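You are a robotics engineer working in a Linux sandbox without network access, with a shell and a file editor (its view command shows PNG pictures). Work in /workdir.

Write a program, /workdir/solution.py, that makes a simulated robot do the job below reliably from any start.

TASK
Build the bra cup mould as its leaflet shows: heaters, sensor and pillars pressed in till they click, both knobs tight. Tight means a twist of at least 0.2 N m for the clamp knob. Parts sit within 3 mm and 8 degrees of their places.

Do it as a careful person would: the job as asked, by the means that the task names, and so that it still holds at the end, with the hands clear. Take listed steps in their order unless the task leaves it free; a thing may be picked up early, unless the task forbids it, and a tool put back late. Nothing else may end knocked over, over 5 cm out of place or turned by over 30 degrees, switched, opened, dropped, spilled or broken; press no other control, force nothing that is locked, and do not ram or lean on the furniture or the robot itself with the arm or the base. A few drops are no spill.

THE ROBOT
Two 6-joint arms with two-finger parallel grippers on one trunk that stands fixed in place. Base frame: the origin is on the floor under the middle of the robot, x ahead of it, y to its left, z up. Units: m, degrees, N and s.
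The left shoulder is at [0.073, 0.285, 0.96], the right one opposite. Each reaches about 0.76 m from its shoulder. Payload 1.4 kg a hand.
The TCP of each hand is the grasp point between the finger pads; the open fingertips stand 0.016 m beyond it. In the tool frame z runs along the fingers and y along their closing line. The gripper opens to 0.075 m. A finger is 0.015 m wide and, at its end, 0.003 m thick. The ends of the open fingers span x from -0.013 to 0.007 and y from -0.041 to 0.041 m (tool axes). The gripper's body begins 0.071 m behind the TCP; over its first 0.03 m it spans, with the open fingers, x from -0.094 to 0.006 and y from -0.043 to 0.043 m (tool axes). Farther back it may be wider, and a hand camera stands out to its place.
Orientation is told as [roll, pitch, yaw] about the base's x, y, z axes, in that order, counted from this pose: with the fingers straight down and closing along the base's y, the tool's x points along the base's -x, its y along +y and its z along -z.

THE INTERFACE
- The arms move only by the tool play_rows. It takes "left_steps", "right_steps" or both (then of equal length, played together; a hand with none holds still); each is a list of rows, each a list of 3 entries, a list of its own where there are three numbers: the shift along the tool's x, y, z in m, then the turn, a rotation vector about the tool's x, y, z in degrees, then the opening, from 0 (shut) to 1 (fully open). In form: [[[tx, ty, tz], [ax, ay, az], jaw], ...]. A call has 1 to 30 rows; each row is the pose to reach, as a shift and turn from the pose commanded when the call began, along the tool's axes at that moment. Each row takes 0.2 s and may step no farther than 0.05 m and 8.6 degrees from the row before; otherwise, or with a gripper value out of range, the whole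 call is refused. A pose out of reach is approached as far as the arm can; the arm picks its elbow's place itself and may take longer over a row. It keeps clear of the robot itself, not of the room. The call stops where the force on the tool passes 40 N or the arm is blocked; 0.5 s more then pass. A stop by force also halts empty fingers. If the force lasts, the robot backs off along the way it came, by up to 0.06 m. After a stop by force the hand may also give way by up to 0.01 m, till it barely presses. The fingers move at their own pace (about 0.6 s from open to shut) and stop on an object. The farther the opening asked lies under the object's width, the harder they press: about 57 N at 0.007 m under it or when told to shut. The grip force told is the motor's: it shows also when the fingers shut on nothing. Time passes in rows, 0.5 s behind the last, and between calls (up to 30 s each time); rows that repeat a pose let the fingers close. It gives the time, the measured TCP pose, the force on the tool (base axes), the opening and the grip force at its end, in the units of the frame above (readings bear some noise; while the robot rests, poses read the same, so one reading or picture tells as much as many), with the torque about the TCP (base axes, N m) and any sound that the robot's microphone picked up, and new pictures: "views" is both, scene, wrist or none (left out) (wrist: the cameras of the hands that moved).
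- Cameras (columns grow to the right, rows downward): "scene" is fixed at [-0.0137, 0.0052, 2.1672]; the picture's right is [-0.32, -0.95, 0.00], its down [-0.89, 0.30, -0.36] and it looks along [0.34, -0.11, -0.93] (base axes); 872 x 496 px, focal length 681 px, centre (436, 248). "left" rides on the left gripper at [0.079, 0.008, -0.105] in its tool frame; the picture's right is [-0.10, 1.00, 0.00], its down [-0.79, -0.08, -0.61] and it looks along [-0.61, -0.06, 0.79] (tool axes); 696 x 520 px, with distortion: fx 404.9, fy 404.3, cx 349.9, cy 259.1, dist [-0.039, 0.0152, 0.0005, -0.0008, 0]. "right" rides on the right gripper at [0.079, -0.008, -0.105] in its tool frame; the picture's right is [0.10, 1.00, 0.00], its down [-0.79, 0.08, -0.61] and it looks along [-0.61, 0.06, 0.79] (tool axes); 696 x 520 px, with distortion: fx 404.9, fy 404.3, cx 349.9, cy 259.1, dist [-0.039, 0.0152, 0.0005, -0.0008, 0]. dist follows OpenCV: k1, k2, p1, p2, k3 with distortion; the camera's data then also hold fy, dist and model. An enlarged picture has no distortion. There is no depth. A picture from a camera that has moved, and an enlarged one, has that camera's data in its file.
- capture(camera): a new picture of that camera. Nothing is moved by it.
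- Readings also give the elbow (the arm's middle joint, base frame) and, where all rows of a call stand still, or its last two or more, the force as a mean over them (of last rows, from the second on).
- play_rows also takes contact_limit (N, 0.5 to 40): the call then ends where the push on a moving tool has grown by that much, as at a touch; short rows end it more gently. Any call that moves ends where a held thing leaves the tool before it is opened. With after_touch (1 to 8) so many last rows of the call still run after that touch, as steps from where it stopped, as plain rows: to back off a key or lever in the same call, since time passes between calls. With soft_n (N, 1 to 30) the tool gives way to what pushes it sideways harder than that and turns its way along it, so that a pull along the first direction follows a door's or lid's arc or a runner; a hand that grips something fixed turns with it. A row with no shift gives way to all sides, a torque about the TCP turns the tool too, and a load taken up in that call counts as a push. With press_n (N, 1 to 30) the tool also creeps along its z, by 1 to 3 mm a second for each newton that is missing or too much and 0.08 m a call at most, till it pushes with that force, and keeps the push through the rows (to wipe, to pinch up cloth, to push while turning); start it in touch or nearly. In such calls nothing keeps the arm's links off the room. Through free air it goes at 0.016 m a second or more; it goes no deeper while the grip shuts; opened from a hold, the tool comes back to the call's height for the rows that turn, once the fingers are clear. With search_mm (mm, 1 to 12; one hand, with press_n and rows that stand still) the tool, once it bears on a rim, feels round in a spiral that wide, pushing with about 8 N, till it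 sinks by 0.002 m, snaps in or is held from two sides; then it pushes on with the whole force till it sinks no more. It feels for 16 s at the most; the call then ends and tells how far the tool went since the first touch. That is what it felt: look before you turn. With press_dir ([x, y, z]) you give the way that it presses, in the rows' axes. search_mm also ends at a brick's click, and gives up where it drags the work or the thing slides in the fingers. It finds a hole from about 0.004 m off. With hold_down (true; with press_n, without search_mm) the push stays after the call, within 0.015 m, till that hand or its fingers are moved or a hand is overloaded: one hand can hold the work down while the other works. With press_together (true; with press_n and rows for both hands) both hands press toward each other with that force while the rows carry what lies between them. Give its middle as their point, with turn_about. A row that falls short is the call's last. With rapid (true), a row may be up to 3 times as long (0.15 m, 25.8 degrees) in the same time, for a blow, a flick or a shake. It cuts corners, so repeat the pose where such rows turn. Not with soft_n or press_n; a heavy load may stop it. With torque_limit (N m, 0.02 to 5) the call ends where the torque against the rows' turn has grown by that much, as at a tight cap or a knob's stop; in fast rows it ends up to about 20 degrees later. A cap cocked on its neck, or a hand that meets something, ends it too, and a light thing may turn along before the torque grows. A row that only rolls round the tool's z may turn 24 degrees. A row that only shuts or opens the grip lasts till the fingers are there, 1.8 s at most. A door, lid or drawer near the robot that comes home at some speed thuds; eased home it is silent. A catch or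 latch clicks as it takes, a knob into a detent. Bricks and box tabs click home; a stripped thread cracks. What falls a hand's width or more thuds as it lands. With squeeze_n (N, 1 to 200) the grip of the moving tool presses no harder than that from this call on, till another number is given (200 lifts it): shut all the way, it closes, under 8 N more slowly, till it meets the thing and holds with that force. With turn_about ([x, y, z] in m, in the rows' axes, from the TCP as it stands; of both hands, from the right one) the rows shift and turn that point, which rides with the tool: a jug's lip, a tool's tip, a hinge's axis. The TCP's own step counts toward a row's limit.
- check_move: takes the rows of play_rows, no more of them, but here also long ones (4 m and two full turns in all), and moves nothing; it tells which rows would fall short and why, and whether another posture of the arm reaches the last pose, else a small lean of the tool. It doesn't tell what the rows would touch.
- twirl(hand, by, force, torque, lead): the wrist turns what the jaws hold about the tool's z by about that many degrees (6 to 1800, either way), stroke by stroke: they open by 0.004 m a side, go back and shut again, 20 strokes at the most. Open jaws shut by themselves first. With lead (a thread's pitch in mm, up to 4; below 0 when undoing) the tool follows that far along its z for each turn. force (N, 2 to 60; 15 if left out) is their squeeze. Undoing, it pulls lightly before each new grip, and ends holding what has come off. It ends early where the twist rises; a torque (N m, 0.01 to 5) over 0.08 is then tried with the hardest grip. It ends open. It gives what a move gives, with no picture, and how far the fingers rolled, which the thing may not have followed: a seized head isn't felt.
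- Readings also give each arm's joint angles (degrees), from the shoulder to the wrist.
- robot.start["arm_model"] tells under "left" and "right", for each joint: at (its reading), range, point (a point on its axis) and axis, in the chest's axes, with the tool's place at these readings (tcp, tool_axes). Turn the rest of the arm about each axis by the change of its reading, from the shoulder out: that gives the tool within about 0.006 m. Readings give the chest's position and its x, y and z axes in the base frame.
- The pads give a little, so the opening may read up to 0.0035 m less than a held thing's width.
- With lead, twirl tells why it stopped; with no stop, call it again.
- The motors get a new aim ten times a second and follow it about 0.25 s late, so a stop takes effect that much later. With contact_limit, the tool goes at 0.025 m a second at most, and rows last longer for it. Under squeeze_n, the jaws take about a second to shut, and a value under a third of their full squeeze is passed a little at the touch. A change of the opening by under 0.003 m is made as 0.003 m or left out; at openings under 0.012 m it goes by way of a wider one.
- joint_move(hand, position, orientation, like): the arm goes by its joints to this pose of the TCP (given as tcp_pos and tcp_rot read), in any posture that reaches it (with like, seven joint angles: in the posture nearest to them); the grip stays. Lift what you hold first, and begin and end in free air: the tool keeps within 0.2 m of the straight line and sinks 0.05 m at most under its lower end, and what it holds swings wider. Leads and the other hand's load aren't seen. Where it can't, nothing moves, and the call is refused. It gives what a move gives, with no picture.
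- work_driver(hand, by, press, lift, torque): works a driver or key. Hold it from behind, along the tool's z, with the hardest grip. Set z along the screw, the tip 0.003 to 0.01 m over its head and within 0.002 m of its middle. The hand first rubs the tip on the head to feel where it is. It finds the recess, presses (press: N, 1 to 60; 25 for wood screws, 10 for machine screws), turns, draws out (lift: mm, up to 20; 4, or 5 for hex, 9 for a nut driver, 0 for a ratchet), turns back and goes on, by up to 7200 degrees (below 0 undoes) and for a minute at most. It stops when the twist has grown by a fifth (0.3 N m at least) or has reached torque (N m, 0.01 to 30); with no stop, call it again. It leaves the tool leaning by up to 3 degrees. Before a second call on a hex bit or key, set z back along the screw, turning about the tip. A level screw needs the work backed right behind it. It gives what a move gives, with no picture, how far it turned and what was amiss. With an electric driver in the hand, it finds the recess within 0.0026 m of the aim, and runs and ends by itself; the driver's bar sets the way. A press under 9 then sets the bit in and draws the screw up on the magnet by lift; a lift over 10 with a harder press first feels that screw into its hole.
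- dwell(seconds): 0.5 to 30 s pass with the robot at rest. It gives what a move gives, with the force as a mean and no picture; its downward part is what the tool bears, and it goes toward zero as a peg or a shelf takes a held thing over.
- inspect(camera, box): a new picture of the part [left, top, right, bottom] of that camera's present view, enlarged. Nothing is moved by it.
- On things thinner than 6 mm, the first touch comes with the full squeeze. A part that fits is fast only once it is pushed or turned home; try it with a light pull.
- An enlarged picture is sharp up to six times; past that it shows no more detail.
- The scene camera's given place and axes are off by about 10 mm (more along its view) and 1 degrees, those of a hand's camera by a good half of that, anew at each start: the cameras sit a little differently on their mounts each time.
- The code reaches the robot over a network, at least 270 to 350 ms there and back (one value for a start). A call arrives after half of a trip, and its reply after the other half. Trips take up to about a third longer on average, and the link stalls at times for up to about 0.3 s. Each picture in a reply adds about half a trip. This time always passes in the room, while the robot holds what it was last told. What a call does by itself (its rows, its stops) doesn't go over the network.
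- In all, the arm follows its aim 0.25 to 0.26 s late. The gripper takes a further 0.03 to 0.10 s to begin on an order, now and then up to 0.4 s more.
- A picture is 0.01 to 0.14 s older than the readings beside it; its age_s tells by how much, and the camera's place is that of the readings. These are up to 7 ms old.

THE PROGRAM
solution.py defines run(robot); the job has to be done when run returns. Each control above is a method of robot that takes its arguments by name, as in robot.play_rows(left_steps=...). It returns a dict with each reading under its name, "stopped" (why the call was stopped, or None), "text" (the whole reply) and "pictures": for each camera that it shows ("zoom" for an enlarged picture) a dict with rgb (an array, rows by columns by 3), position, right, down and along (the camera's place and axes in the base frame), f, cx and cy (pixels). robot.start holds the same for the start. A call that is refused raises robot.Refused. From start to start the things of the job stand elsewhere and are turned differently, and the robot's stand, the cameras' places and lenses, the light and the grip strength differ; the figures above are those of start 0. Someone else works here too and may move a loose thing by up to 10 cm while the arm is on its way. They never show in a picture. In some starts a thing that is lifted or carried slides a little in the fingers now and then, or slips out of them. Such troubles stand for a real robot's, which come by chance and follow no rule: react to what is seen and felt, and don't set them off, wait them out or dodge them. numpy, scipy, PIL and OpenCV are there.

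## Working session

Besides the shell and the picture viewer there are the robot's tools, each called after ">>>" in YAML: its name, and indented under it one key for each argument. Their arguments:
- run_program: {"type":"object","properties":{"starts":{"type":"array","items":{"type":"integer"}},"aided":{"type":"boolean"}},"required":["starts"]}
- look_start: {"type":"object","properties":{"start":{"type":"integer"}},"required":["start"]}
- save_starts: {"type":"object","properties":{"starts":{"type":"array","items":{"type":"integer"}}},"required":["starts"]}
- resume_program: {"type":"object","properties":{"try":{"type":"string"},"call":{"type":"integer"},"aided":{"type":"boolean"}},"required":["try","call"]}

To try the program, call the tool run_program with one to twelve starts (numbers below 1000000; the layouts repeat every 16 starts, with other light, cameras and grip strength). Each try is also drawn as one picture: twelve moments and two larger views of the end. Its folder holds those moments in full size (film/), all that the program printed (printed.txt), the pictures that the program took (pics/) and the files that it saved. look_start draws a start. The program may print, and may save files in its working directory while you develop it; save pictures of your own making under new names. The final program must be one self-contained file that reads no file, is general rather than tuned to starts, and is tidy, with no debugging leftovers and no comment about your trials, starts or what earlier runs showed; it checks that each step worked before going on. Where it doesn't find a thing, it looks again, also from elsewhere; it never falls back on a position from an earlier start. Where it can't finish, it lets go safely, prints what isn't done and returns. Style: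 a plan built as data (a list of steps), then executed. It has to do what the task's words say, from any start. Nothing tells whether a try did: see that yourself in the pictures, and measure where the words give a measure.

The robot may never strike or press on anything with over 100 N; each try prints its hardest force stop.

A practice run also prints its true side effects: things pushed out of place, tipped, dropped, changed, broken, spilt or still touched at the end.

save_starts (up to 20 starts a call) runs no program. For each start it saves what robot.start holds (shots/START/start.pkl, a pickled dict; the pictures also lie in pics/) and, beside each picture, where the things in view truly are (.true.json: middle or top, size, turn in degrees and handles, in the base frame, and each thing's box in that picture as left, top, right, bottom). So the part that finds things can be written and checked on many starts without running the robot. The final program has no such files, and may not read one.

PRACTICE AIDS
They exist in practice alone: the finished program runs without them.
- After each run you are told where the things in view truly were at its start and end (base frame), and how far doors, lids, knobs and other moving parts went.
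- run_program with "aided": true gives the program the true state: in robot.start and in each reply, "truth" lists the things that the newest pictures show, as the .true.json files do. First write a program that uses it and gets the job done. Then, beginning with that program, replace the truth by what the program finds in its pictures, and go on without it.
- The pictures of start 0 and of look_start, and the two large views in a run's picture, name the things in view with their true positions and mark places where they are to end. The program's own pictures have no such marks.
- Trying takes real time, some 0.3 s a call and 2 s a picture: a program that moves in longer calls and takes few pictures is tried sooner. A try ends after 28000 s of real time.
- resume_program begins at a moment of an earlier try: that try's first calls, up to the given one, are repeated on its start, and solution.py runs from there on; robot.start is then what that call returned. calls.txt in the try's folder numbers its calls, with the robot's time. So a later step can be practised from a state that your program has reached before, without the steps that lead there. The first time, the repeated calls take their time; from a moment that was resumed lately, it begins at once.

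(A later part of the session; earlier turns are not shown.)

```bash
cd /workdir && cat dev/src/70_planning.py
```

```text
# ------------------------------------------------------------------ choosing grasps

BACK = shift(z=-0.055)
HOVER = 0.022
LEG_COST = 2.5


def free_places(bench, thing, keep_off=Solids(), hosts=()):
    """Places where a thing may be put down for a while: bare spots of the table, and free holes."""
    kind, spots = thing.kind, bench.spots
    others = bench.solids([thing]) + keep_off
    flawed = (bench.bare <= 0) & (thing.solids.distance(spots) > 0.025)
    gaps = np.min([others.distance(spots + 0.012 * Z, 0.1), others.distance(spots + 0.05 * Z, 0.1),
                   cKDTree(spots[flawed & (bench.on_table(spots, 0.02) | kind.round)]).query(spots)[0] + 0.015], 0)
    far = np.min([np.linalg.norm(spots[:, :2] - arm.base[:2, 3], axis=1) for arm in bench.arms], 0)
    middles = spots[bench.on_table(spots, 0.033) & ~flawed & (far < 0.58) & (gaps > 0.02)]
    rest = kind.rests[0]
    headings = np.arange(0, 360 if kind.round else 180, 30 if rest[1] else 360 if kind.round else 10) * DEG
    poses = shift(*middles.T)[:, None] @ rot("z", headings) @ rest_pose(*rest)
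    hull = np.unique(np.round(apply(rest_pose(*rest), skin(kind.shape.solids, 0.03))[:, :2], 2), axis=0)
    feet = apply(shift(*middles.T)[:, None] @ rot("z", headings), np.c_[hull, np.zeros(len(hull))])
    room = gaps[cKDTree(spots).query(feet)[1]].min(2)
    room[room <= 0.012] = 0
    places = []
    while room.size and room.max() > 0.012:
        best = np.minimum(room, 0.06).mean(1).argmax()
        places += [Place(T, cost=2 * np.exp(-gap / 0.02)) for T, gap in zip(poses[best], room[best]) if gap > 0.012]
        room[np.linalg.norm(middles - middles[best], axis=1) < 0.1 - 0.3 * kind.size] = 0
    for host in [*bench.loose(RACK), *bench.loose(DIE_RACK), *hosts]:
        if (host.kind, kind) in SEATS:
            places += [replace(seat, cost=0.8) for seat in bench.seats(host, kind)
                       if keep_off.distance(skin(kind.shape.solids.at(seat.pose))).min() > 5 * MM]
    return places


def sunk_depth(thing):
    """How far a thing has to be lifted till it is free of what it may sit in."""
    return SEATS[thing.host.kind, thing.kind][2] * MM + 2 * MM if thing.host else 0.02 * (thing.kind is DIE)


def stations(tools, depth):
    """The tool's poses at a place, drawn back from it, and lifted off it."""
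    return np.array([tools, tools @ BACK, raised(tools, depth + HOVER)])


def reach_costs(arm, tools, depths):
    """What it costs an arm to work with its tool at these poses, whatever stands round them."""
    costs = np.full(tools.shape[:-2], np.inf)
    tilt = np.arccos(np.clip(-tools[..., 2, 2], -1, 1))
    corners = np.c_[arm.given_mount[:3, 3], (0, 0.008, 0.012), (0, -0.008, 0.012), (-0.093, 0.02, -0.051), (-0.093, -0.02, -0.051)]
    hopeful = ((tilt < 63 * DEG) & (tools[..., 2, 3] + np.min(tools[..., 2, :3] @ corners, -1) > TABLE)
               & (np.linalg.norm(tools[..., :2, 3] - arm.base[:2, 3], axis=-1) < 0.76))
    depths = np.broadcast_to(depths, costs.shape)[hopeful]
    room = arm.room(arm.solve(stations(tools[hopeful], depths))).min(0)
    flat_view = np.maximum(0, (tools[hopeful] @ arm.mount)[:, 2, 2] + 0.5)
    costs[hopeful] = np.where(room > 3 * DEG, np.exp(-room / (8 * DEG)) + np.where(depths > 0, 1.0, 0.3)
                              * ((tilt[hopeful] / (45 * DEG)) ** 2 + flat_view), np.inf)
    return costs


def room_costs(bench, arm, thing, grasp, tools, depth, margin=1.5 * MM):
    """What it costs to work with the tool at these poses among all that stands there."""
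    costs = reach_costs(arm, tools, depth)
    balls = hand_balls(arm, grasp.opening)
    costs[np.min(tools[:, 2, :3] @ balls[:, :3].T - balls[:, 3], 1) + tools[:, 2, 3] < TABLE - 2.7 * MM + margin] = np.inf
    hopeful = np.flatnonzero(np.isfinite(costs))
    if len(hopeful):
        tools = tools[hopeful]
        poses = np.r_[stations(tools, depth), [tools @ shift(z=-0.025), raised(tools, depth / 2 + 0.008)]]
        gaps = clearance(arm, arm.solve(poses.reshape(-1, 4, 4)), bench.obstacles(arm, [thing]), balls).reshape(len(poses), -1).min(0)
        costs[hopeful] += np.where(gaps > margin - 0.7 * MM, 2.5 * np.exp(-np.maximum(gaps, 0) / (3.5 * MM)), np.inf)
    return costs


def makeshift_grasps(bench, thing, count=5000):
    """A few grasps, drawn by chance, that just get hold of a small thing where it is awkward to reach."""
    kind, axis, lying = thing.kind, thing.pose[:3, 2], abs(thing.pose[2, 2]) < 0.5
    heading, tilt, roll = bench.chance.uniform([-180, 0, -32], [180, 60, 32], (count, 3)).T * DEG
    tools = tool_axes(heading, tilt, roll * lying)
    along, climbs = np.abs(tools[:, :3, 1] @ axis), np.abs(tools[:, 2, :3]).T
    widths = 2 * kind.radius * np.sqrt(1 - along ** 2) + kind.length * along
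    openings = np.round(widths + bench.chance.choice([9 * MM, 14 * MM], count), 3)
    spots = np.where(along > 0.8, kind.length / 2, kind.middle) if lying else kind.length / 2 + np.sign(axis[2]) * (kind.length / 2 - 5 * MM)
    points = thing.pose[:3, 3] + np.outer(spots * np.ones(count), axis)
    bites = np.minimum((points[:, 2] - TABLE - 6 * MM * climbs[0] - (openings / 2 + 3 * MM) * climbs[1] + 2 * MM * climbs[1]) / climbs[2], 6 * MM)
    tools = shift(*points.T) @ tools @ shift(-1 * MM, 0, bites - 16 * MM)
    fees = 1 + 3 * climbs[1] + 2 * along * np.sqrt(1 - along ** 2) - 100 * bites
    grasps = []
    for arm in bench.arms:
        costs = np.where((bites > 0) & (openings < FULL_OPENING), fees + reach_costs(arm, tools, 0.0), np.inf)
        hopeful = np.flatnonzero(np.isfinite(costs))
        for k in hopeful[np.argsort(costs[hopeful] + bench.chance.uniform(0, 1, len(hopeful)))][:200]:
            grasp = Grasp(inverse(thing.pose) @ tools[k], widths[k], openings[k], fees[k] + 1, firm=False)
            if len(grasps) < 12 and np.isfinite(room_costs(bench, arm, thing, grasp, tools[k, None], 0.0)[0]):
                grasps.append(grasp)
    return grasps


@dataclass
class Leg:
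    """One carry of a thing: by which arm and grasp, with which spin, to where, and the whole way's cost."""
    thing: Thing
    arm: Arm
    grasp: Grasp
    spin: np.ndarray
    place: Place
    cost: float


def plan_leg(bench, thing, goals, stops=(), makeshifts=()):
    """The first leg of the cheapest way that takes a thing to one of the goals, perhaps by way of stops."""
    kind, grasps = thing.kind, [*thing.kind.grasps, *makeshifts]
    places = [Place(thing.pose, sunk_depth(thing)), *goals, *stops]
    poses, depths, fees = (np.array([getattr(place, name) for place in places]) for name in ("pose", "depth", "cost"))
    tools = poses[:, None, None] @ (kind.spins @ np.array([grasp.pose for grasp in grasps])[:, None])
    ways = list(itertools.product(bench.arms, grasps))
    costs = np.concatenate([reach_costs(arm, tools, depths[:, None, None]) for arm in bench.arms], 1)
    costs[np.ix_((np.abs(poses[:, 2, 2] - poses[0, 2, 2]) > 0.5) | (depths > 0), [not grasp.firm for _, grasp in ways])] = np.inf
    way_fees = LEG_COST + np.array([grasp.cost for _, grasp in ways])
    is_goal = np.array([False] + [True] * len(goals) + [False] * len(stops))
    checked = set()
    for _ in range(600):
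        best, ahead = costs.min(2), np.where(is_goal, 0.0, np.inf)
        for _ in range(4):
            arrival = best + (ahead + fees)[:, None]
            departure = best + arrival[1:].min(0) + way_fees
            ahead = np.where(is_goal, 0.0, departure.min(1))
        if not np.isfinite(ahead[0]):
            return None
        chain, at = [], 0
        while not is_goal[at] and len(chain) < 8:
            way = departure[at].argmin()
            chain += [(at, way), (at := 1 + arrival[1:, way].argmin(), way)]
        if checked.issuperset(chain):
            log("plan", kind.name, round(ahead[0], 1), len(checked), " ".join(f"{at}{ways[w][0].side[0]}{w % len(grasps)}:{best[at, w]:.1f}" for at, w in chain))  # dev
            return Leg(thing, *ways[chain[0][1]], kind.spins[costs[chain[0]].argmin()], places[chain[1][0]], ahead[0])
        for at, way in set(chain) - checked:
            costs[at, way] = room_costs(bench, ways[way][0], thing, ways[way][1], tools[at, way % len(grasps)], depths[at])
            checked.add((at, way))
    return None
```

```bash
cd /workdir && cat dev/src/80_handling.py
```

```text
# ------------------------------------------------------------------ taking and putting

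PECKS = np.array([(0, 0)] * 3 + [(radius * np.cos(2.4 * k), radius * np.sin(2.4 * k))
                                 for k, radius in enumerate(np.linspace(0.7, 3.2, 21))]) * MM


def plan_carry(bench, things, goals):
    """The first leg that takes one of the things toward a goal: straight there, unless that is awkward."""
    def best(legs):
        return min(filter(None, legs), key=lambda leg: leg.cost, default=None)

    leg = best(plan_leg(bench, thing, goals) for thing in things)
    if leg is None or leg.cost > 2 * LEG_COST + 1.5:
        hosts = [bench.mould] if goals[0].host is bench.mould and things[0].kind in SNAPS else []
        stops = {thing: free_places(bench, thing, hosts=hosts) for thing in things}
        leg = best(plan_leg(bench, thing, goals, stops[thing]) for thing in things)
        if leg is None:
            leg = best(plan_leg(bench, thing, goals, stops[thing], makeshift_grasps(bench, thing))
                       for thing in things if thing.kind.small and not thing.host)
    return leg


def approach(bench, leg, goals):
    """Look, and plan anew where needed, till a hand stands right before the thing; give the leg."""
    thing, pictures = leg.thing, []
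    for _ in range(5):
        arm, tool = leg.arm, thing.pose @ leg.spin @ leg.grasp.pose
        before = arm.reach(tool @ BACK)
        if pictures:
            bench.travel(arm, [before], leg.grasp.opening)
            pictures.append(bench.look(arm))
        else:
            pictures.append(bench.view(arm, thing.middle, 0.17 + thing.kind.size, before))
        if not bench.recheck(thing, pictures):
            thing.merit = 0.0
            raise Trouble(f"the {thing.kind.name} is not where it was")
        tools = thing.pose @ thing.kind.spins @ leg.grasp.pose
        changes = np.linalg.norm(difference(tools, tool) * np.repeat([1, 0.03], 3), axis=1)
        nearest = changes.argmin()
        if changes[nearest] > 6 * MM or not np.isfinite(room_costs(bench, arm, thing, leg.grasp, tools[nearest, None], 0.0, 0.0)[0]):
            leg = plan_carry(bench, [thing], goals)
            if leg is None:
                raise Trouble(f"no grasp takes the {thing.kind.name} to its place")
        else:
            leg.spin = thing.kind.spins[nearest]
            if len(pictures) > 1:
                return leg
    raise Trouble(f"the {thing.kind.name} does not show plainly")


def seize(leg):
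    """Close the fingers on a thing that lies before the hand."""
    thing, arm, grasp = leg.thing, leg.arm, leg.grasp
    tool = thing.pose @ leg.spin @ grasp.pose
    near_table = lowest(arm, arm.solve(tool), hand_balls(arm, grasp.opening)) < TABLE + 3 * MM
    arm.settle(tool @ shift(z=-0.025), 2.5 * MM)
    arm.line(raised(tool, -0.5 * MM * near_table), 0.006, learn=not near_table)
    if arm.miss(tool) > 2 * MM:
        arm.line(raised(tool, -0.5 * MM * near_table), learn=False)
    off = difference(inverse(arm.tool) @ tool @ inverse(grasp.pose), inverse(grasp.pose))
    log("seize", thing.kind.name, arm.side, "miss", mm(difference(inverse(tool) @ arm.tool, np.eye(4))), "tilt", round(np.arccos(-tool[2, 2]) / DEG))  # dev
    arm.grasp = grasp
    if arm.miss(tool) > 7 * MM:
        thing.merit = 0.0
        raise Trouble(f"the hand does not get to the {thing.kind.name}")
    width = arm.grip(0, squeeze_n=thing.kind.squeeze if grasp.firm else 15)
    if abs(width - grasp.width + 1 * MM) > 3.5 * MM if grasp.firm else width < 4 * MM:
        thing.merit = 0.0
        raise Trouble(f"the fingers missed the {thing.kind.name}")
    arm.held, arm.grasp = thing, replace(grasp, pose=inverse(moved(inverse(grasp.pose), off * [1, 0, 1, 0, 1, 0])), width=width)


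def holds(arm):
    return arm.held is not None and arm.width > 0.45 * min(arm.grasp.width, 16 * MM)


def check_hold(arm):
    if not holds(arm):
        raise Trouble(f"the {arm.held.kind.name} has slipped out")


def held_pose(arm):
    return arm.tool @ inverse(arm.grasp.pose)


def lift(arm):
    thing, arm.loaded = arm.held, True
    height = sunk_depth(thing) + HOVER
    thing.host, thing.placed = None, False
    arm.line(raised(arm.tool, height), 0.006)
    check_hold(arm)


def sight_held(arm, picture):
    """Correct the held thing's pose in the hand by a picture; where it has slid, seek it farther off."""
    kind, tool, start = arm.held.kind, arm.tool, held_pose(arm)
    pads = tool @ shift(z=8 * MM) @ rot("y", -34 * DEG)

    def fitted(T, shifts, turns, mask=None):
        twists = freedom(shifts, turns, pads[:3, :3])
        twists[:3, 3:] = np.cross(twists[3:, 3:].T, T[:3, 3] - pads[:3, 3]).T
        return fit_outline([picture], kind.shape, T, twists, (3 if kind.small else 6) * MM, mask)

    if kind.small and abs(start[:3, 2] @ pads[:3, 2]) > 0.85:
        # Seen from its end, a part shows neither its lean nor its depth, and only its far edge is plain.
        end = pose(start[:3, 3] + kind.length * start[:3, 2], pads[:3, :3])
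        fit = fitted(start, [2, 0.7, 0.05], [0.05] * 3, box((-0.03, 0), (-0.03, 0.03), (-0.022, -0.02)).at(end))
    else:
        slack = ([2, 0.7, 0.5], [0.5, 1, 0.5]) if kind.small else ([3, 2, 3], [3, 3, 3])
        fit = fitted(start, *slack)
        if fit.support < 0.65:
            rolls = np.arange(-18, 19, 6) if kind is DIE else [0]
            x, y, z = np.multiply(grid(rolls, np.arange(-30, 31, 5 if kind is DIE else 3), rolls), DEG)
            poses = pads @ rot("x", x) @ rot("y", y) @ rot("z", z) @ inverse(pads) @ start
            offsets = np.stack(grid(np.arange(-8, 9, 2), [0], np.arange(-8, 9, 4)), 1) * MM @ pads[:3, :3].T
            rival = max((fitted(T, *slack) for _, T in search_outline([picture], kind.shape, poses, offsets, 2 * MM, 5)),
                        key=lambda fit: fit.merit)
            fit = rival if rival.support > max(fit.support + 0.15, 0.6) and rival.merit > fit.merit else fit
    log("held", kind.name, round(fit.support, 2), fit.count, mm(difference(inverse(tool) @ fit.pose, inverse(arm.grasp.pose))))  # dev
    if fit.support > 0.45:
        arm.grasp = replace(arm.grasp, pose=inverse(fit.pose) @ tool)


def lookout(bench, arm, place):
    """A posture over a place; a pin is held a little aside there, so that it does not hide its hole."""
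    over = place.tool(arm.grasp, place.depth + HOVER)
    if place.host and arm.held.kind in SNAPS:
        q = arm.solve(over @ shift(y=np.array([-0.014, 0.014])))
        q = q[arm.room(q) > DEG]
        gaps = clearance(arm, q, bench.obstacles(arm), laden_balls(arm, arm.width))
        if np.any(gaps > 5 * MM):
            return q[gaps.argmax()]
    return arm.reach(over)


def take_aim(bench, arm, place):
    """Look at the held thing and at its seat; give the seat as it shows."""
    check_hold(arm)
    picture = bench.look(arm)
    sight_held(arm, picture)
    if not place.host:
        return place
    local = inverse(place.host.pose) @ place.pose
    if not bench.place_host(place.host, picture, arm.held.kind.shape.solids.at(held_pose(arm))):
        raise Trouble(f"the {place.host.kind.name} is not where it was")
    return replace(place, pose=place.host.pose @ local)


def bring(bench, arm, place):
    """Carry the held thing to just over a place; give that place, spun to suit the hand."""
    thing = arm.held
    for _ in range(3):
        costs = room_costs(bench, arm, thing, arm.grasp, place.pose @ thing.kind.spins @ arm.grasp.pose, place.depth, 0.0)
        if not np.isfinite(costs.min()):
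            break
        place = replace(place, pose=place.pose @ thing.kind.spins[costs.argmin()])
        bench.travel(arm, [lookout(bench, arm, place)])
        if arm.grasp.firm:
            place = take_aim(bench, arm, place)
        if arm.miss(place.tool(arm.grasp, place.depth + HOVER)) < 22 * MM:
            return place
    raise Trouble(f"the {thing.kind.name} can not be brought to its place as it is held")


def height_over(arm, place):
    """How far the held thing still is over its place."""
    return held_pose(arm)[2, 3] - place.pose[2, 3]


def insert(bench, arm, place):
    """Peck with the held thing round its seat till it goes in; give the seat as it last showed.

    A picture leaves the seat's distance in doubt. The height at which a peck meets the rim settles it.
    """
    drift, touches = np.zeros(2), []
    for count, offset in enumerate(PECKS):
        if count % 8 == 7:
            arm.line(arm.base @ forward(lookout(bench, arm, place)))
            place, touches = take_aim(bench, arm, place), []
        mouth = raised(place.pose, place.depth)
        if not touches:
            arm.line(raised(mouth, 14 * MM) @ arm.grasp.pose)
        else:
            sight = mouth[:3, 3] - (mouth @ arm.grasp.pose @ arm.mount)[:3, 3]
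            sight = np.r_[sight[:2] * arm.held.kind.round / min(sight[2], -0.05), 1.0]
            mouth = shift(*sight * np.clip(np.median(touches) - mouth[2, 3], -4 * MM, 4 * MM)) @ mouth
        aim = shift(*offset - drift) @ mouth @ arm.grasp.pose
        arm.line(raised(aim, 7 * MM))
        for depths, forces, least in (([-3, 0, 3, 4], [0, 0, 1, 3], 2.0 * MM), ([7, 10, 10], [3, 5, 6], min(0.55 * place.depth, 6.5 * MM))):
            arm.push([raised(aim, -depth * MM) for depth in depths], np.outer(forces, -Z))
            check_hold(arm)
            off = (held_pose(arm) - mouth)[:3, 3]
            log("peck", count, (off / MM).round(1), "drift", (drift / MM).round(1))  # dev
            if -off[2] < least:
                break
        else:
            return place
        touches.append(held_pose(arm)[2, 3])
        drift = np.clip(drift + 0.5 * (off[:2] - offset), -4 * MM, 4 * MM)
        arm.push(between(arm.tool, raised(arm.tool, 7 * MM - off[2]), 2), np.zeros((2, 3)))
    raise Trouble(f"the {arm.held.kind.name} does not find its seat")


def lower(arm, place, force):
    """Take the held thing straight down to its place, and lean on it there."""
    height = max(height_over(arm, place), 0.0) + 1.5 * MM
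    count = int(height / (4 * MM)) + 1
    poses = between(arm.tool, raised(arm.tool, -height), count)
    arm.push(np.r_[poses, poses[-1:]], np.outer(np.full(count + 1, force), -Z))


def press(arm, forces):
    """Push down in ever harder pulses till something clicks; tell whether it did.

    A hard push takes the command so far from the tool that the robot may call it a block and end it.
    """
    for force in forces:
        if "snap" not in arm.heard:
            pulse = np.r_[np.linspace(7, force, 4), force, np.linspace(force, 4, 4)]
            with contextlib.suppress(Trouble):
                arm.push([arm.tool] * len(pulse), np.outer(pulse, -Z))
            log("press", force, arm.heard, arm.reply["stopped"], (arm.tool[:3, 3] / MM).round(1))  # dev
    return "snap" in arm.heard


def release(bench, arm, place=None):
    """Open the fingers and draw the hand back."""
    thing = arm.held
    arm.relax()
    if thing:
        bench.set_pose(thing, place.pose if place else held_pose(arm))
        thing.host = place and place.host
    arm.held = None
    arm.grip(arm.grasp.opening, squeeze_n=200)
    arm.line(arm.tool @ BACK, 0.008)


def put(bench, arm, place, for_good=False):
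    """Bring the held thing to a place and leave it there; a pin that is to stay is pressed in."""
    thing = arm.held
    place = bring(bench, arm, place)
    arm.heard = ""
    try:
        if place.host:
            place = insert(bench, arm, place)
        else:
            arm.line(place.tool(arm.grasp, 6 * MM))
        lower(arm, place, 4.0 if place.host else 2.0)
    except Trouble:
        if "snap" not in arm.heard:
            arm.line(raised(arm.tool, max(0.0, place.depth + HOVER - height_over(arm, place))))
            raise
    if place.host is bench.mould:
        thing.done = thing.kind in SNAPS and press(arm, (12, 18, 23, 27) * for_good)
        thing.placed = for_good or thing.done
    log("put", thing.kind.name, "height", round(height_over(arm, place) / MM, 1), "heard", arm.heard)  # dev
    release(bench, arm, place)


def carry(bench, leg, goals):
    """Take a thing to one of the goals, beginning with a leg; it is put down and taken anew where needed."""
    thing = leg.thing
    for _ in range(5):
        leg = approach(bench, leg, goals)
        seize(leg)
        lift(leg.arm)
        last = any(leg.place is goal for goal in goals)
        put(bench, leg.arm, leg.place, last)
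        if last or thing.done:
            return
        leg = plan_carry(bench, [thing], goals)
        if leg is None:
            break
    raise Trouble(f"the {thing.kind.name} does not get to its place")


def set_down(bench, arm):
    """Put the held thing down somewhere safe: as it rests, or else just as it is held."""
    thing = arm.held
    sight_held(arm, bench.look(arm))
    places = free_places(bench, thing)
    turned = pose([0, 0, 0], held_pose(arm)[:3, :3])
    drop = -apply(turned @ arm.grasp.pose, laden_balls(arm, arm.grasp.opening)[:, :3])[:, 2].min() + 4 * MM
    spots = np.unique([(place.pose @ shift(z=thing.kind.middle))[:2, 3].round(3) for place in places if not place.host], axis=0)
    places += [Place(shift(*spot, TABLE + drop) @ rot("z", heading * DEG) @ turned, cost=6.0)
               for spot in spots for heading in range(0, 360, 30)]
    tools = np.array([place.pose @ thing.kind.spins @ arm.grasp.pose for place in places])
    costs = reach_costs(arm, tools, np.array([[place.depth] for place in places])).min(1) + [place.cost for place in places]
    for k in np.argsort(costs + bench.chance.uniform(0, 1, len(costs)))[:np.isfinite(costs).sum()]:
        if np.isfinite(room_costs(bench, arm, thing, arm.grasp, tools[k], places[k].depth).min()):
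            put(bench, arm, places[k])
            thing.merit *= places[k].cost < 6.0
            return
    raise Trouble(f"there is no room to put the {thing.kind.name} down")


def press_home(bench, thing):
    """Press a pin that stands in its hole with the shut fingertips; tell whether it clicked."""
    top = thing.pose @ shift(z=thing.kind.length)
    options = []
    for arm, lean in itertools.product(bench.arms, range(-30, 51, 10)):
        tips = Grasp(tool_axes(0, lean * DEG) @ shift(-1.5 * MM - 5 * MM * np.sign(lean), 0, -16 * MM), 0.0, 0.0)
        tools = top @ thing.kind.spins @ tips.pose
        costs = room_costs(bench, arm, thing, tips, tools, 5 * MM) + bench.chance.uniform(0, 0.3)
        options.append((costs.min(), arm, tools[costs.argmin()]))
    cost, arm, tool = min(options, key=lambda option: option[0])
    if not np.isfinite(cost):
        raise Trouble(f"no hand gets at the {thing.kind.name} to press it")
    tool = inverse(thing.pose) @ tool
    bench.travel(arm, [arm.reach(raised(thing.pose @ tool, 27 * MM))], 0.0)
    bench.place_host(bench.mould, bench.look(arm))
    tool = thing.pose @ tool
    arm.heard = ""
    arm.line(raised(tool, 12 * MM))
    arm.settle(raised(tool, 5 * MM))
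    arm.push([raised(tool, 2 * MM), tool], np.outer([1, 4], -Z))
    clicked = press(arm, (16, 24, 30, 36))
    log("pressed", thing.kind.name, clicked, mm(difference(arm.tool, tool)))  # dev
    arm.relax()
    arm.line(raised(tool, 27 * MM))
    return clicked
```

```bash
cd /workdir && cat dev/src/85_knobs.py dev/src/90_plan.py dev/devtail.py dev/explib.py dev/exp18.py dev/build.py dev/off.py dev/x.sh dev/lg.sh
```

```text
# ------------------------------------------------------------------ turning the knobs


PITCH = 1.25 * MM
TIGHT = 0.3  # by how much the twist has to grow, in N m


def swing(bench, arm, knob, grasp):
    """The tool's poses, seen from a knob, through which a grasp has room to turn it clockwise."""
    tools = rot("z", -np.arange(0, 720, 6) * DEG) @ grasp.pose
    q = arm.solve(flat(knob.pose, FRAME_TOP) @ tools)
    balls = hand_balls(arm, grasp.opening)
    free = arm.room(q) > 6 * DEG
    free[free] = clearance(arm, q[free], bench.obstacles(arm, [knob]), balls[balls[:, 2] < -0.01]) > 3 * MM
    runs = np.split(np.arange(len(q)), np.flatnonzero(np.diff(free)) + 1)
    return tools[max((run for run in runs if free[run[0]]), key=len, default=[])]


def plan_strokes(bench, knob):
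    """The arm and grasp that turn a knob best, and the tool's poses of one stroke."""
    options = []
    for arm, grasp in itertools.product(bench.arms, KNOB.grasps):
        tools = swing(bench, arm, knob, grasp)[1:-1]
        tools = tools[max(0, len(tools) - 24) // 2:][:24]
        if len(tools) > 3:
            cost = room_costs(bench, arm, knob, grasp, knob.pose @ tools[None, len(tools) // 2], 0.0)[0]
            options.append((cost + grasp.cost + 60 / len(tools) + bench.chance.uniform(0, 0.3), arm, grasp, tools))
    if not options or not np.isfinite(min(option[0] for option in options)):
        raise Trouble("no hand has room to turn the knob")
    return min(options, key=lambda option: option[0])[1:]


def knob_gap(bench, arm, knob):
    """Look how far a knob still is over the frame."""
    picture = bench.look(arm)
    bench.place_host(bench.mould, picture)
    fit = fit_outline([picture], KNOB.shape, knob.pose, freedom([0.7, 0.7, 2], [0.1] * 3), 3 * MM, bench.solids([knob, bench.mould]))
    if fit.support > 0.45:
        knob.pose = raised(knob.pose, fit.pose[2, 3] - knob.pose[2, 3])
    log("knob", round(fit.support, 2), round((inverse(bench.mould.pose) @ knob.pose)[2, 3] / MM, 1))  # dev
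    return (inverse(bench.mould.pose) @ knob.pose)[2, 3] - (FRAME_TOP - PLATE_TOP)


def tighten(bench, knob):
    """Turn a knob stroke by stroke till it is down and tight; the squeeze limits the twist."""
    arm, grasp, tools = plan_strokes(bench, knob)
    middle, turns = len(tools) // 2, (len(tools) - 1) * 6 / 360
    arm.grasp = grasp
    bench.travel(arm, [arm.reach(knob.pose @ tools[middle] @ BACK)], grasp.opening)
    gap = knob_gap(bench, arm, knob)
    arm.line(knob.pose @ tools[middle], 0.008)
    twists, squeeze = [], 30
    for stroke in range(int(12 / turns)):
        arm.follow(arm.reach(knob.pose @ tools[len(tools) if stroke else middle::-1]), learn=False)
        if abs(arm.grip(0, squeeze_n=squeeze) - grasp.width) > 6 * MM:
            raise Trouble("the fingers missed the knob")
        arm.push(knob.pose @ tools, np.outer(np.full(len(tools), 2), -Z))
        twists.append(arm.reply[arm.side + "_torque"][2])
        log("stroke", stroke, arm.side, len(tools), squeeze, arm.width, twists[-1], arm.heard)  # dev
        arm.grip(grasp.opening)
        advance = np.clip(gap, 0, turns * PITCH)
        knob.pose, gap = raised(knob.pose, -advance), gap - advance
        grown = np.array(twists[-2:]) - min(np.median(twists), 0.15)
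        tight = stroke > 0 and grown.min() > TIGHT
        if tight or stroke % 8 == 7:
            gap = knob_gap(bench, arm, knob)
        if tight and gap < 3.5 * MM:
            break
        if stroke > 0 and 0.5 * TIGHT < grown.min() and grown[-1] <= TIGHT:
            squeeze += 8
    arm.follow(arm.reach(knob.pose @ tools[:middle - 1:-1]), learn=False)
    arm.line(arm.tool @ BACK, 0.008)
    return tight and gap < 3.5 * MM
# ------------------------------------------------------------------ the job


def get_ready(bench):
    """Find the plate, and by it learn each arm's errors and where the leaflet and the table stand."""
    for arm in bench.arms[::-1]:
        arm.resync()
        bench.fold(arm)
    if not bench.mould:
        bench.find_plate(bench.arms[0])
    bench.find_leaflet([picture for arm in bench.arms for picture in bench.calibrate(arm)])


def candidates(bench, kind):
    """The parts of a kind that may be taken next; a missing one is looked for."""
    for _ in range(2):
        things = bench.loose(kind)
        astray = [thing for thing in things if not thing.host and bench.mould.solids.distance(thing.middle[None])[0] < 0.04
                  and np.all(np.abs(apply(inverse(bench.mould.pose), thing.middle[None])[0, :2]) < [0.08, 0.138])]
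        if things:
            return astray or [thing for thing in things if thing.merit > SURE] or things
        bench.search(kind, bench.mould.middle)
    raise Trouble(f"no {kind.name} is in sight")


def place_next(bench, kind):
    """Take one more part of a kind to a seat in the mould, the far seats first."""
    seats = sorted(bench.seats(bench.mould, kind), key=lambda seat: -np.linalg.norm((seat.pose - bench.arms[0].base)[:2, 3]))
    for _ in range(6):
        things = candidates(bench, kind)
        for goals in (seats[:1], seats):
            leg = plan_carry(bench, things, goals)
            if leg:
                carry(bench, leg, goals)
                return leg.thing
        make_room(bench, things, seats)
    raise Trouble(f"no grasp takes a {kind.name} to its place")


def sits_well(bench, thing):
    """Look whether a part sits in its seat; where it does not, note what shows instead."""
    arm = max(bench.arms, key=lambda arm: np.abs(arm.joints - FOLDED).max())
    for attempt in range(3):
        picture = bench.view(arm, thing.middle, 0.16 + thing.kind.size + 0.03 * attempt, arm.joints + bench.chance.normal(size=6) * attempt)
        with bench.supposing([thing]):
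            seat = inverse(bench.mould.pose) @ thing.pose
            bench.place_host(bench.mould, picture, thing.solids)
        thing.pose = bench.mould.pose @ seat
        twists = freedom([1, 1, 3], [1, 1, 0.1]) if thing.kind.small else freedom([2, 2, 3], [3, 3, 1])
        fit = fit_outline([picture], thing.kind.shape, thing.pose, twists, 4 * MM, bench.solids([thing]))
        off = (fit.pose - thing.pose)[:3, :] @ [0, 0, thing.kind.length / 2, 1]
        tilt = angle_between(fit.pose[:3, 2], thing.pose[:3, 2])
        log("sits", thing.kind.name, round(fit.support, 2), fit.count, (off / MM).round(1), round(tilt / DEG, 1))  # dev
        if fit.support > 0.5 and np.linalg.norm(off) < 3 * MM and tilt < (2 if thing.kind is FRAME else 5) * DEG:
            return True
    thing.placed = False
    if fit.support > 0.5:
        thing.pose = fit.pose
    else:
        thing.merit = 0.0
    return False


def fit_part(bench, kind, count):
    """Fit parts of a kind to the mould till so many are done."""
    while bench.fitted(kind) < count:
        thing = next((thing for thing in bench.loose(kind) if thing.placed), None) or place_next(bench, kind)
        if not thing.done:
            thing.done = press_home(bench, thing) if kind in SNAPS else tighten(bench, thing) if kind is KNOB else sits_well(bench, thing)
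        if not thing.done:
            raise Trouble(f"the {kind.name} is not home")
    if count == kind.count:
        bench.things = [thing for thing in bench.things if thing not in bench.loose(kind)]


def make_room(bench, things, goals):
    raise Trouble(f"no grasp takes a {things[0].kind.name} to its place")


def withdraw(bench, arm):
    """Open a hand that is close to something, and draw it back the freest way."""
    opening = max(arm.grasp.opening if arm.grasp else 0.0, arm.opening)
    balls, solids = hand_balls(arm, opening), bench.obstacles(arm)
    arm.relax()
    if clearance(arm, arm.joints[None], solids, balls)[0] < 0.015 or lowest(arm, arm.joints, balls) < TABLE + 0.03:
        arm.grip(opening, squeeze_n=200)
        q = arm.solve(np.array([arm.tool @ BACK, raised(arm.tool, 0.05), raised(arm.tool @ shift(z=-0.02), 0.02)]))
        q = q[arm.room(q) > 0]
        if len(q):
            arm.line(arm.base @ forward(q[np.minimum(clearance(arm, q, solids, balls), 0.008).argmax()]), 0.008)


def free_hands(bench):
    """Leave both hands empty and clear of the work."""
    for arm in bench.arms:
        if holds(arm):
            set_down(bench, arm)
        elif arm.held:
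            arm.held.pose, arm.held.merit, arm.held = flat(held_pose(arm), TABLE), 0.0, None
        withdraw(bench, arm)


def recover(bench):
    """After a trouble, free the hands and look for what has gone astray."""
    free_hands(bench)
    for thing in [thing for thing in bench.things if thing.merit == 0 and not thing.done]:
        bench.things.remove(thing)
        if bench.missing(thing.kind) > 0:
            bench.search(thing.kind, thing.middle)


def fold_arms(bench):
    for arm in bench.arms:
        bench.fold(arm)


@dataclass
class Step:
    name: str
    action: callable
    arguments: tuple = ()
    tries: int = 8


PLAN = [Step("find the plate", get_ready, tries=3),
        Step("find the parts", Bench.survey, tries=3),
        *(Step(f"fit {kind.name} {number} of {kind.count}", fit_part, (kind, number))
          for kind in PARTS for number in range(1, kind.count + 1)),
        Step("take the hands clear", fold_arms)]


def attempt(bench, step):
    """Do a step, and try again after a trouble; tell whether it was done."""
    for number in range(step.tries):
        try:
            if number:
                recover(bench)
            step.action(bench, *step.arguments)
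            return True
        except Trouble as trouble:
            print(f"{step.name}: {trouble}")
            note_trouble(bench, step, trouble)  # dev
    return False


def run(robot):
    bench = Bench(robot)
    for number, step in enumerate(PLAN):
        if not attempt(bench, step):
            for ending in (free_hands, fold_arms):
                with contextlib.suppress(Trouble):
                    ending(bench)
            print("Not done:", ", ".join(step.name for step in PLAN[number:]))
            return
    print("The mould is built.")
# ---- development aids (never in the final program)
import pickle, os, time, sys, traceback
np.set_printoptions(precision=2, suppress=True, linewidth=200)
def watchdog(seconds):
    import threading, signal
    def bark():
        time.sleep(seconds); print('WATCHDOG', flush=True); os.kill(os.getpid(), signal.SIGINT); time.sleep(10); os._exit(3)
    threading.Thread(target=bark, daemon=True).start()
class Tap:
    """counts and logs calls"""
    def __init__(s, robot, n=0):
        s.robot, s.n, s.start, s.Refused = robot, n, robot.start, robot.Refused
        s.truth = robot.start.get('truth'); s.f = open('log.txt', 'a'); s.t0=time.time()
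    def __getattr__(s, name):
        def call(**k):
            r = getattr(s.robot, name)(**k); s.n += 1
            if r.get('truth'): s.truth = r['truth']
            h = k.get('hand') or ('left' if 'left_steps' in k else 'right')
            if 'time' in r:
                extra = ' | '.join(l for l in r['text'].split('\n') if not l.startswith(('left_', 'right_', 'chest', 'time', 'stops so far', 'truth')) and 'joints allow a turn' not in l)[:400]
                s.f.write(f"   #{s.n} t{r['time']} {name} {h[0]} n{len(k.get(h+'_steps',[]))} p{r[h+'_tcp_pos']} F{r[h+'_wrist_force']} w{r[h+'_width']} g{r[h+'_grasp_force']} {extra}\n")
            else: s.f.write(f"   #{s.n} {name} {k}\n")
            s.f.flush()
            return r
        return call
def log(*a):
    with open('log.txt', 'a') as f: print(*a, file=f)
def mm(twist): return (np.asarray(twist) / np.repeat([MM, DEG], 3)).round(1)
class _P(pickle.Pickler):
    def persistent_id(s, o):
        if isinstance(o, Tap): return 'robot'
        if isinstance(o, type) and globals().get(o.__name__) is o and o.__module__==__name__: return 'g:' + o.__name__
        if type(o).__name__ == 'Kind': return 'g:' + next(k for k, v in globals().items() if v is o)
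def dump(obj, name):
    with open(name, 'wb') as f: _P(f).dump(obj)
def undump(name, robot=None):
    class U(pickle.Unpickler):
        def persistent_load(s, i): return robot if i == 'robot' else globals()[i[2:]]
    return U(open(name, 'rb')).load()
def checkpoint(bench, tap):
    dump(bench, f'cp{tap.n}.pkl'); log('CHECKPOINT', tap.n)
def keep(picture, name):
    dump((cv2.imencode('.jpg', picture.rgb, [1, 96])[1], picture.f, picture.centre, picture.place, picture.screen), name + '.pic')
def unkeep(name):
    j, f, c, place, screen = undump(name)
    return Picture(cv2.imdecode(j, 1), f, c, place).cover(screen)
def overlay(picture, items, name, scale=1, crop=None):
    im = cv2.resize(picture.rgb, None, fx=scale, fy=scale, interpolation=cv2.INTER_CUBIC); allp=[]
    for shape, T in items:
        px = shape.trace(picture, T)[1]; allp.append(px)
        for u in px: cv2.circle(im, tuple(int(v) for v in ((u + 0.5) * scale - 0.5) * 8), 4, (0, 255, 0), -1, cv2.LINE_AA, 3)
    if crop:
        c=np.concatenate(allp); c=((c.min(0)+c.max(0))/2*scale).astype(int); a=np.maximum(c-crop,0); im=im[a[1]:a[1]+2*crop,a[0]:a[0]+2*crop]
    cv2.imwrite(name, im[..., ::-1])

cv2.setNumThreads(1)
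def rss():
    import resource
    return resource.getrusage(resource.RUSAGE_SELF).ru_maxrss // 1024
def profiled(f):
    def g(robot):
        import cProfile, pstats
        p = cProfile.Profile(time.process_time)
        try: return p.runcall(f, robot)
        finally: pstats.Stats(p, stream=open('prof.txt', 'w')).sort_stats('cumtime').print_stats(45)
    return g

def upgrade(B):
    if hasattr(B, 'fixtures'):
        f = B.fixtures; B.leaflet = Solids(f.poses[3:], f.halves[3:], f.rounds[3:]); del B.fixtures
        B.front = (inverse(B.mould.pose) @ B.table)[0, 3] - LEAFLET_SETBACK; B.table = B.mould.pose; B.left_end = 0.5
        for thing in B.loose(FRAME) + B.loose(DIE): B.left_end = max(B.left_end, apply(inverse(B.table), skin(thing.solids))[:, 1].max())
    return B

def note_trouble(B, step, e):
    tap = B.arms[0].robot
    log('TROUBLE', tap.n, step.name, ':', e, '@', '>'.join(f.name for f in traceback.extract_tb(e.__traceback__)[1:])); dump(B, f'end{tap.n}.pkl')
    B.troubles = getattr(B, 'troubles', 0) + 1
    if B.troubles > MAX_TROUBLES: print('TOO MANY'); raise SystemExit
MAX_TROUBLES = 8
_attempt = attempt
def go(B, tap, first=0, last=99):
    for step in PLAN[first:last]:
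        if step.action is fit_part and B.fitted(step.arguments[0]) >= step.arguments[1]: continue
        log('STEP', step.name, tap.n, round(time.process_time()))
        if not attempt(B, step): print('FAILED', step.name); return False
        checkpoint(B, tap)
    print('END', tap.n, 'cpu', round(time.process_time()), 'MB', rss()); return True
def resume(robot, n, run):
    tap = Tap(robot, n); B = upgrade(undump(f'/workdir/runs/{run}/cp{n}.pkl', tap)); return tap, B, B.arms[0], B.arms[1]
def run(robot):
    watchdog(3000)
    tap, B, R, L = resume(robot, 117, '021_start6')
    for t in B.things:
        if t.kind.small and not t.host: t.pose = rested(t.kind, t.pose)
    go(B, tap, 2)
import sys,glob
parts=[open(f).read().strip('\n') for f in sorted(glob.glob('/workdir/dev/src/*.py'))]
text='\n\n\n'.join(parts)+'\n'
open('/workdir/dev/core.py','w').write(text)
if len(sys.argv)>1: text+='\n\n'+open('/workdir/dev/devtail.py').read()+'\n\n'+open(sys.argv[1]).read()
open('/workdir/solution.py','w').write(text)
print(len(text.splitlines()),'lines')
import sys,glob; sys.path[:0]=['/workdir','/workdir/dev']
import solution; from pic import *
solution.log=lambda *a:None
def load(run,n=None):
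    fs=sorted(glob.glob(f'/workdir/runs/{run}/cp*.pkl'),key=lambda f:int(f.split('/cp')[-1][:-4]))
    return upgrade(undump(f'/workdir/runs/{run}/'+(f'cp{n}.pkl' if isinstance(n,int) else n) if n else fs[-1]))
def sides(run): return {int(l.split()[0][1:]):l.split("'")[3] for l in open(f'/workdir/runs/{run}/log.txt') if ' capture ' in l}
def P(run,n): return unkeep(f'/workdir/runs/{run}/p{n}.pic')
def marked(p,items,others=None):
    im=p.rgb.copy()
    for shape,T in items:
        pts,px,n,sg=shape.trace(p,T,others)
        if len(px)<2: continue
        gap,st=p.edges(px,n,sg,2.0)
        for v,g,s in zip(px,gap,st): cv2.circle(im,tuple(int(x) for x in v*8),9,(0,255,0) if abs(g)<1 and s>0.6*EDGE else (255,0,255),-1,cv2.LINE_AA,3)
    return im
#!/bin/bash
cd /workdir && cat dev/explib.py dev/exp$1.py > tmp/e.py && python3 dev/build.py tmp/e.py && python3 -m py_compile solution.py && echo built
#!/bin/bash
# compact log: dev/lg.sh RUN
grep -v '^   #' /workdir/runs/$1/log.txt | sed 's/np.float64//g; s/np.int64//g; s/array//g; s/[][(),]//g; s/  */ /g; s/\. / /g; s/\.$//' | sed "s/'//g" | cut -c1-${2:-150}
```

```bash
cd /workdir && ls runs/044_start6 | head -80 | tr '\n' ' '; echo; cat dev/feas.py; cat dev/ed.py; cat dev/pic.py | head -50
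```

```text
calls.txt cp162.pkl cp391.pkl cp479.pkl cp525.pkl cp588.pkl cp613.pkl cp631.pkl cp653.pkl cp676.pkl cp701.pkl end283.pkl end417.pkl end701.pkl end703.pkl end705.pkl end707.pkl end709.pkl end711.pkl end713.pkl film.png log.txt p120.pic p122.pic p129.pic p137.pic p140.pic p151.pic p167.pic p169.pic p176.pic p184.pic p186.pic p194.pic p221.pic p249.pic p278.pic p284.pic p289.pic p298.pic p300.pic p310.pic p334.pic p361.pic p395.pic p397.pic p407.pic p417.pic p421.pic p423.pic p426.pic p435.pic p459.pic p484.pic p486.pic p500.pic p502.pic p513.pic p529.pic p531.pic p547.pic p550.pic p558.pic p591.pic p593.pic p600.pic p615.pic p617.pic p623.pic p634.pic p636.pic p643.pic p655.pic p657.pic p665.pic p680.pic p682.pic p688.pic p701.pic printed.txt 
import sys; sys.path[:0]=['/workdir/dev']
from off import *
RUNS={0:'025_start0',1:'025_start1',2:'021_start2',3:'021_start3',4:'025_start4',5:'025_start5',6:'021_start6',8:'025_start8',9:'025_start9'}
def scene(s):
    B=load(RUNS[s])
    for k in PARTS:
        f=sorted(B.loose(k),key=lambda t:-t.merit); B.things=[t for t in B.things if t not in f[k.count:]]
    if s==1: B.things.append(Thing(FRAME,shift(.598,.42,.752)@rot('z',1*DEG),2)); B.left_end=.552
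    if s==5: B.loose(FRAME)[0].pose=shift(.563,.219,.751)@rot('z',-7*DEG); B.left_end=.555
    return B
def tilt(T): return round(np.arccos(-T[2,2])/DEG)
if __name__=='__main__':
  for s in map(int,sys.argv[1:]):
    B=scene(s); t0=time.time(); out=[]
    for kind in PARTS:
        line=[]
        while B.loose(kind):
            seat=max(B.seats(B.mould,kind),key=lambda p:np.linalg.norm((p.pose-B.arms[0].base)[:2,3]))
            leg=plan_carry(B,B.loose(kind),[seat]); t=leg.thing if leg else B.loose(kind)[0]
            w=f'{leg.cost:.1f}' if leg else 'X'
            for _ in range(4):
                if leg is None: w+='!'; break
                w+=leg.arm.side[0] if leg.grasp.firm else leg.arm.side[0].upper()
                t.pose,t.host=leg.place.pose,leg.place.host
                if leg.place is seat: break
                leg=plan_carry(B,[t],[seat])
            t.pose,t.host,t.done=seat.pose,B.mould,True; line.append(w)
        out.append(kind.name[:3]+' '+' '.join(line))
    print(s,(B.mould.pose[:2,3]/MM).round(),' | '.join(out),f'{time.time()-t0:.0f}s',flush=True)
import glob
def path(k): return glob.glob(f'/workdir/dev/src/{k}*.py')[0]
def sub(k,a,b):
    f=path(k) if k[0].isdigit() else k; s=open(f).read(); assert s.count(a)>=1,(f,a); open(f,'w').write(s.replace(a,b))
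def cut(k,a,b,new):
    """replace from the start of a up to (not including) b; b=None is the end"""
    f=path(k) if k[0].isdigit() else k; s=open(f).read(); i=s.index(a); j=s.index(b,i+1) if b else len(s); open(f,'w').write(s[:i]+new+s[j:])
import sys; sys.path[:0]=['/workdir']
from solution import *
def sheet(items,cols,out='/workdir/tmp/m.png',scale=1.0):
    ims=[]
    for name,im in items:
        im=np.ascontiguousarray(cv2.resize(im,None,fx=scale,fy=scale,interpolation=cv2.INTER_AREA)); cv2.putText(im,name,(3,14),0,0.45,(255,255,0),1); ims.append(im)
    H=max(i.shape[0] for i in ims); W=max(i.shape[1] for i in ims); M=np.zeros((H*((len(ims)+cols-1)//cols),W*cols,3),np.uint8)
    for k,i in enumerate(ims): M[k//cols*H:k//cols*H+i.shape[0],k%cols*W:k%cols*W+i.shape[1]]=i
    cv2.imwrite(out,M[...,::-1])
if __name__=='__main__':
    sheet([(f.split('/')[-1],undump(f).rgb) for f in sys.argv[3:]],int(sys.argv[1]),scale=float(sys.argv[2]))
```

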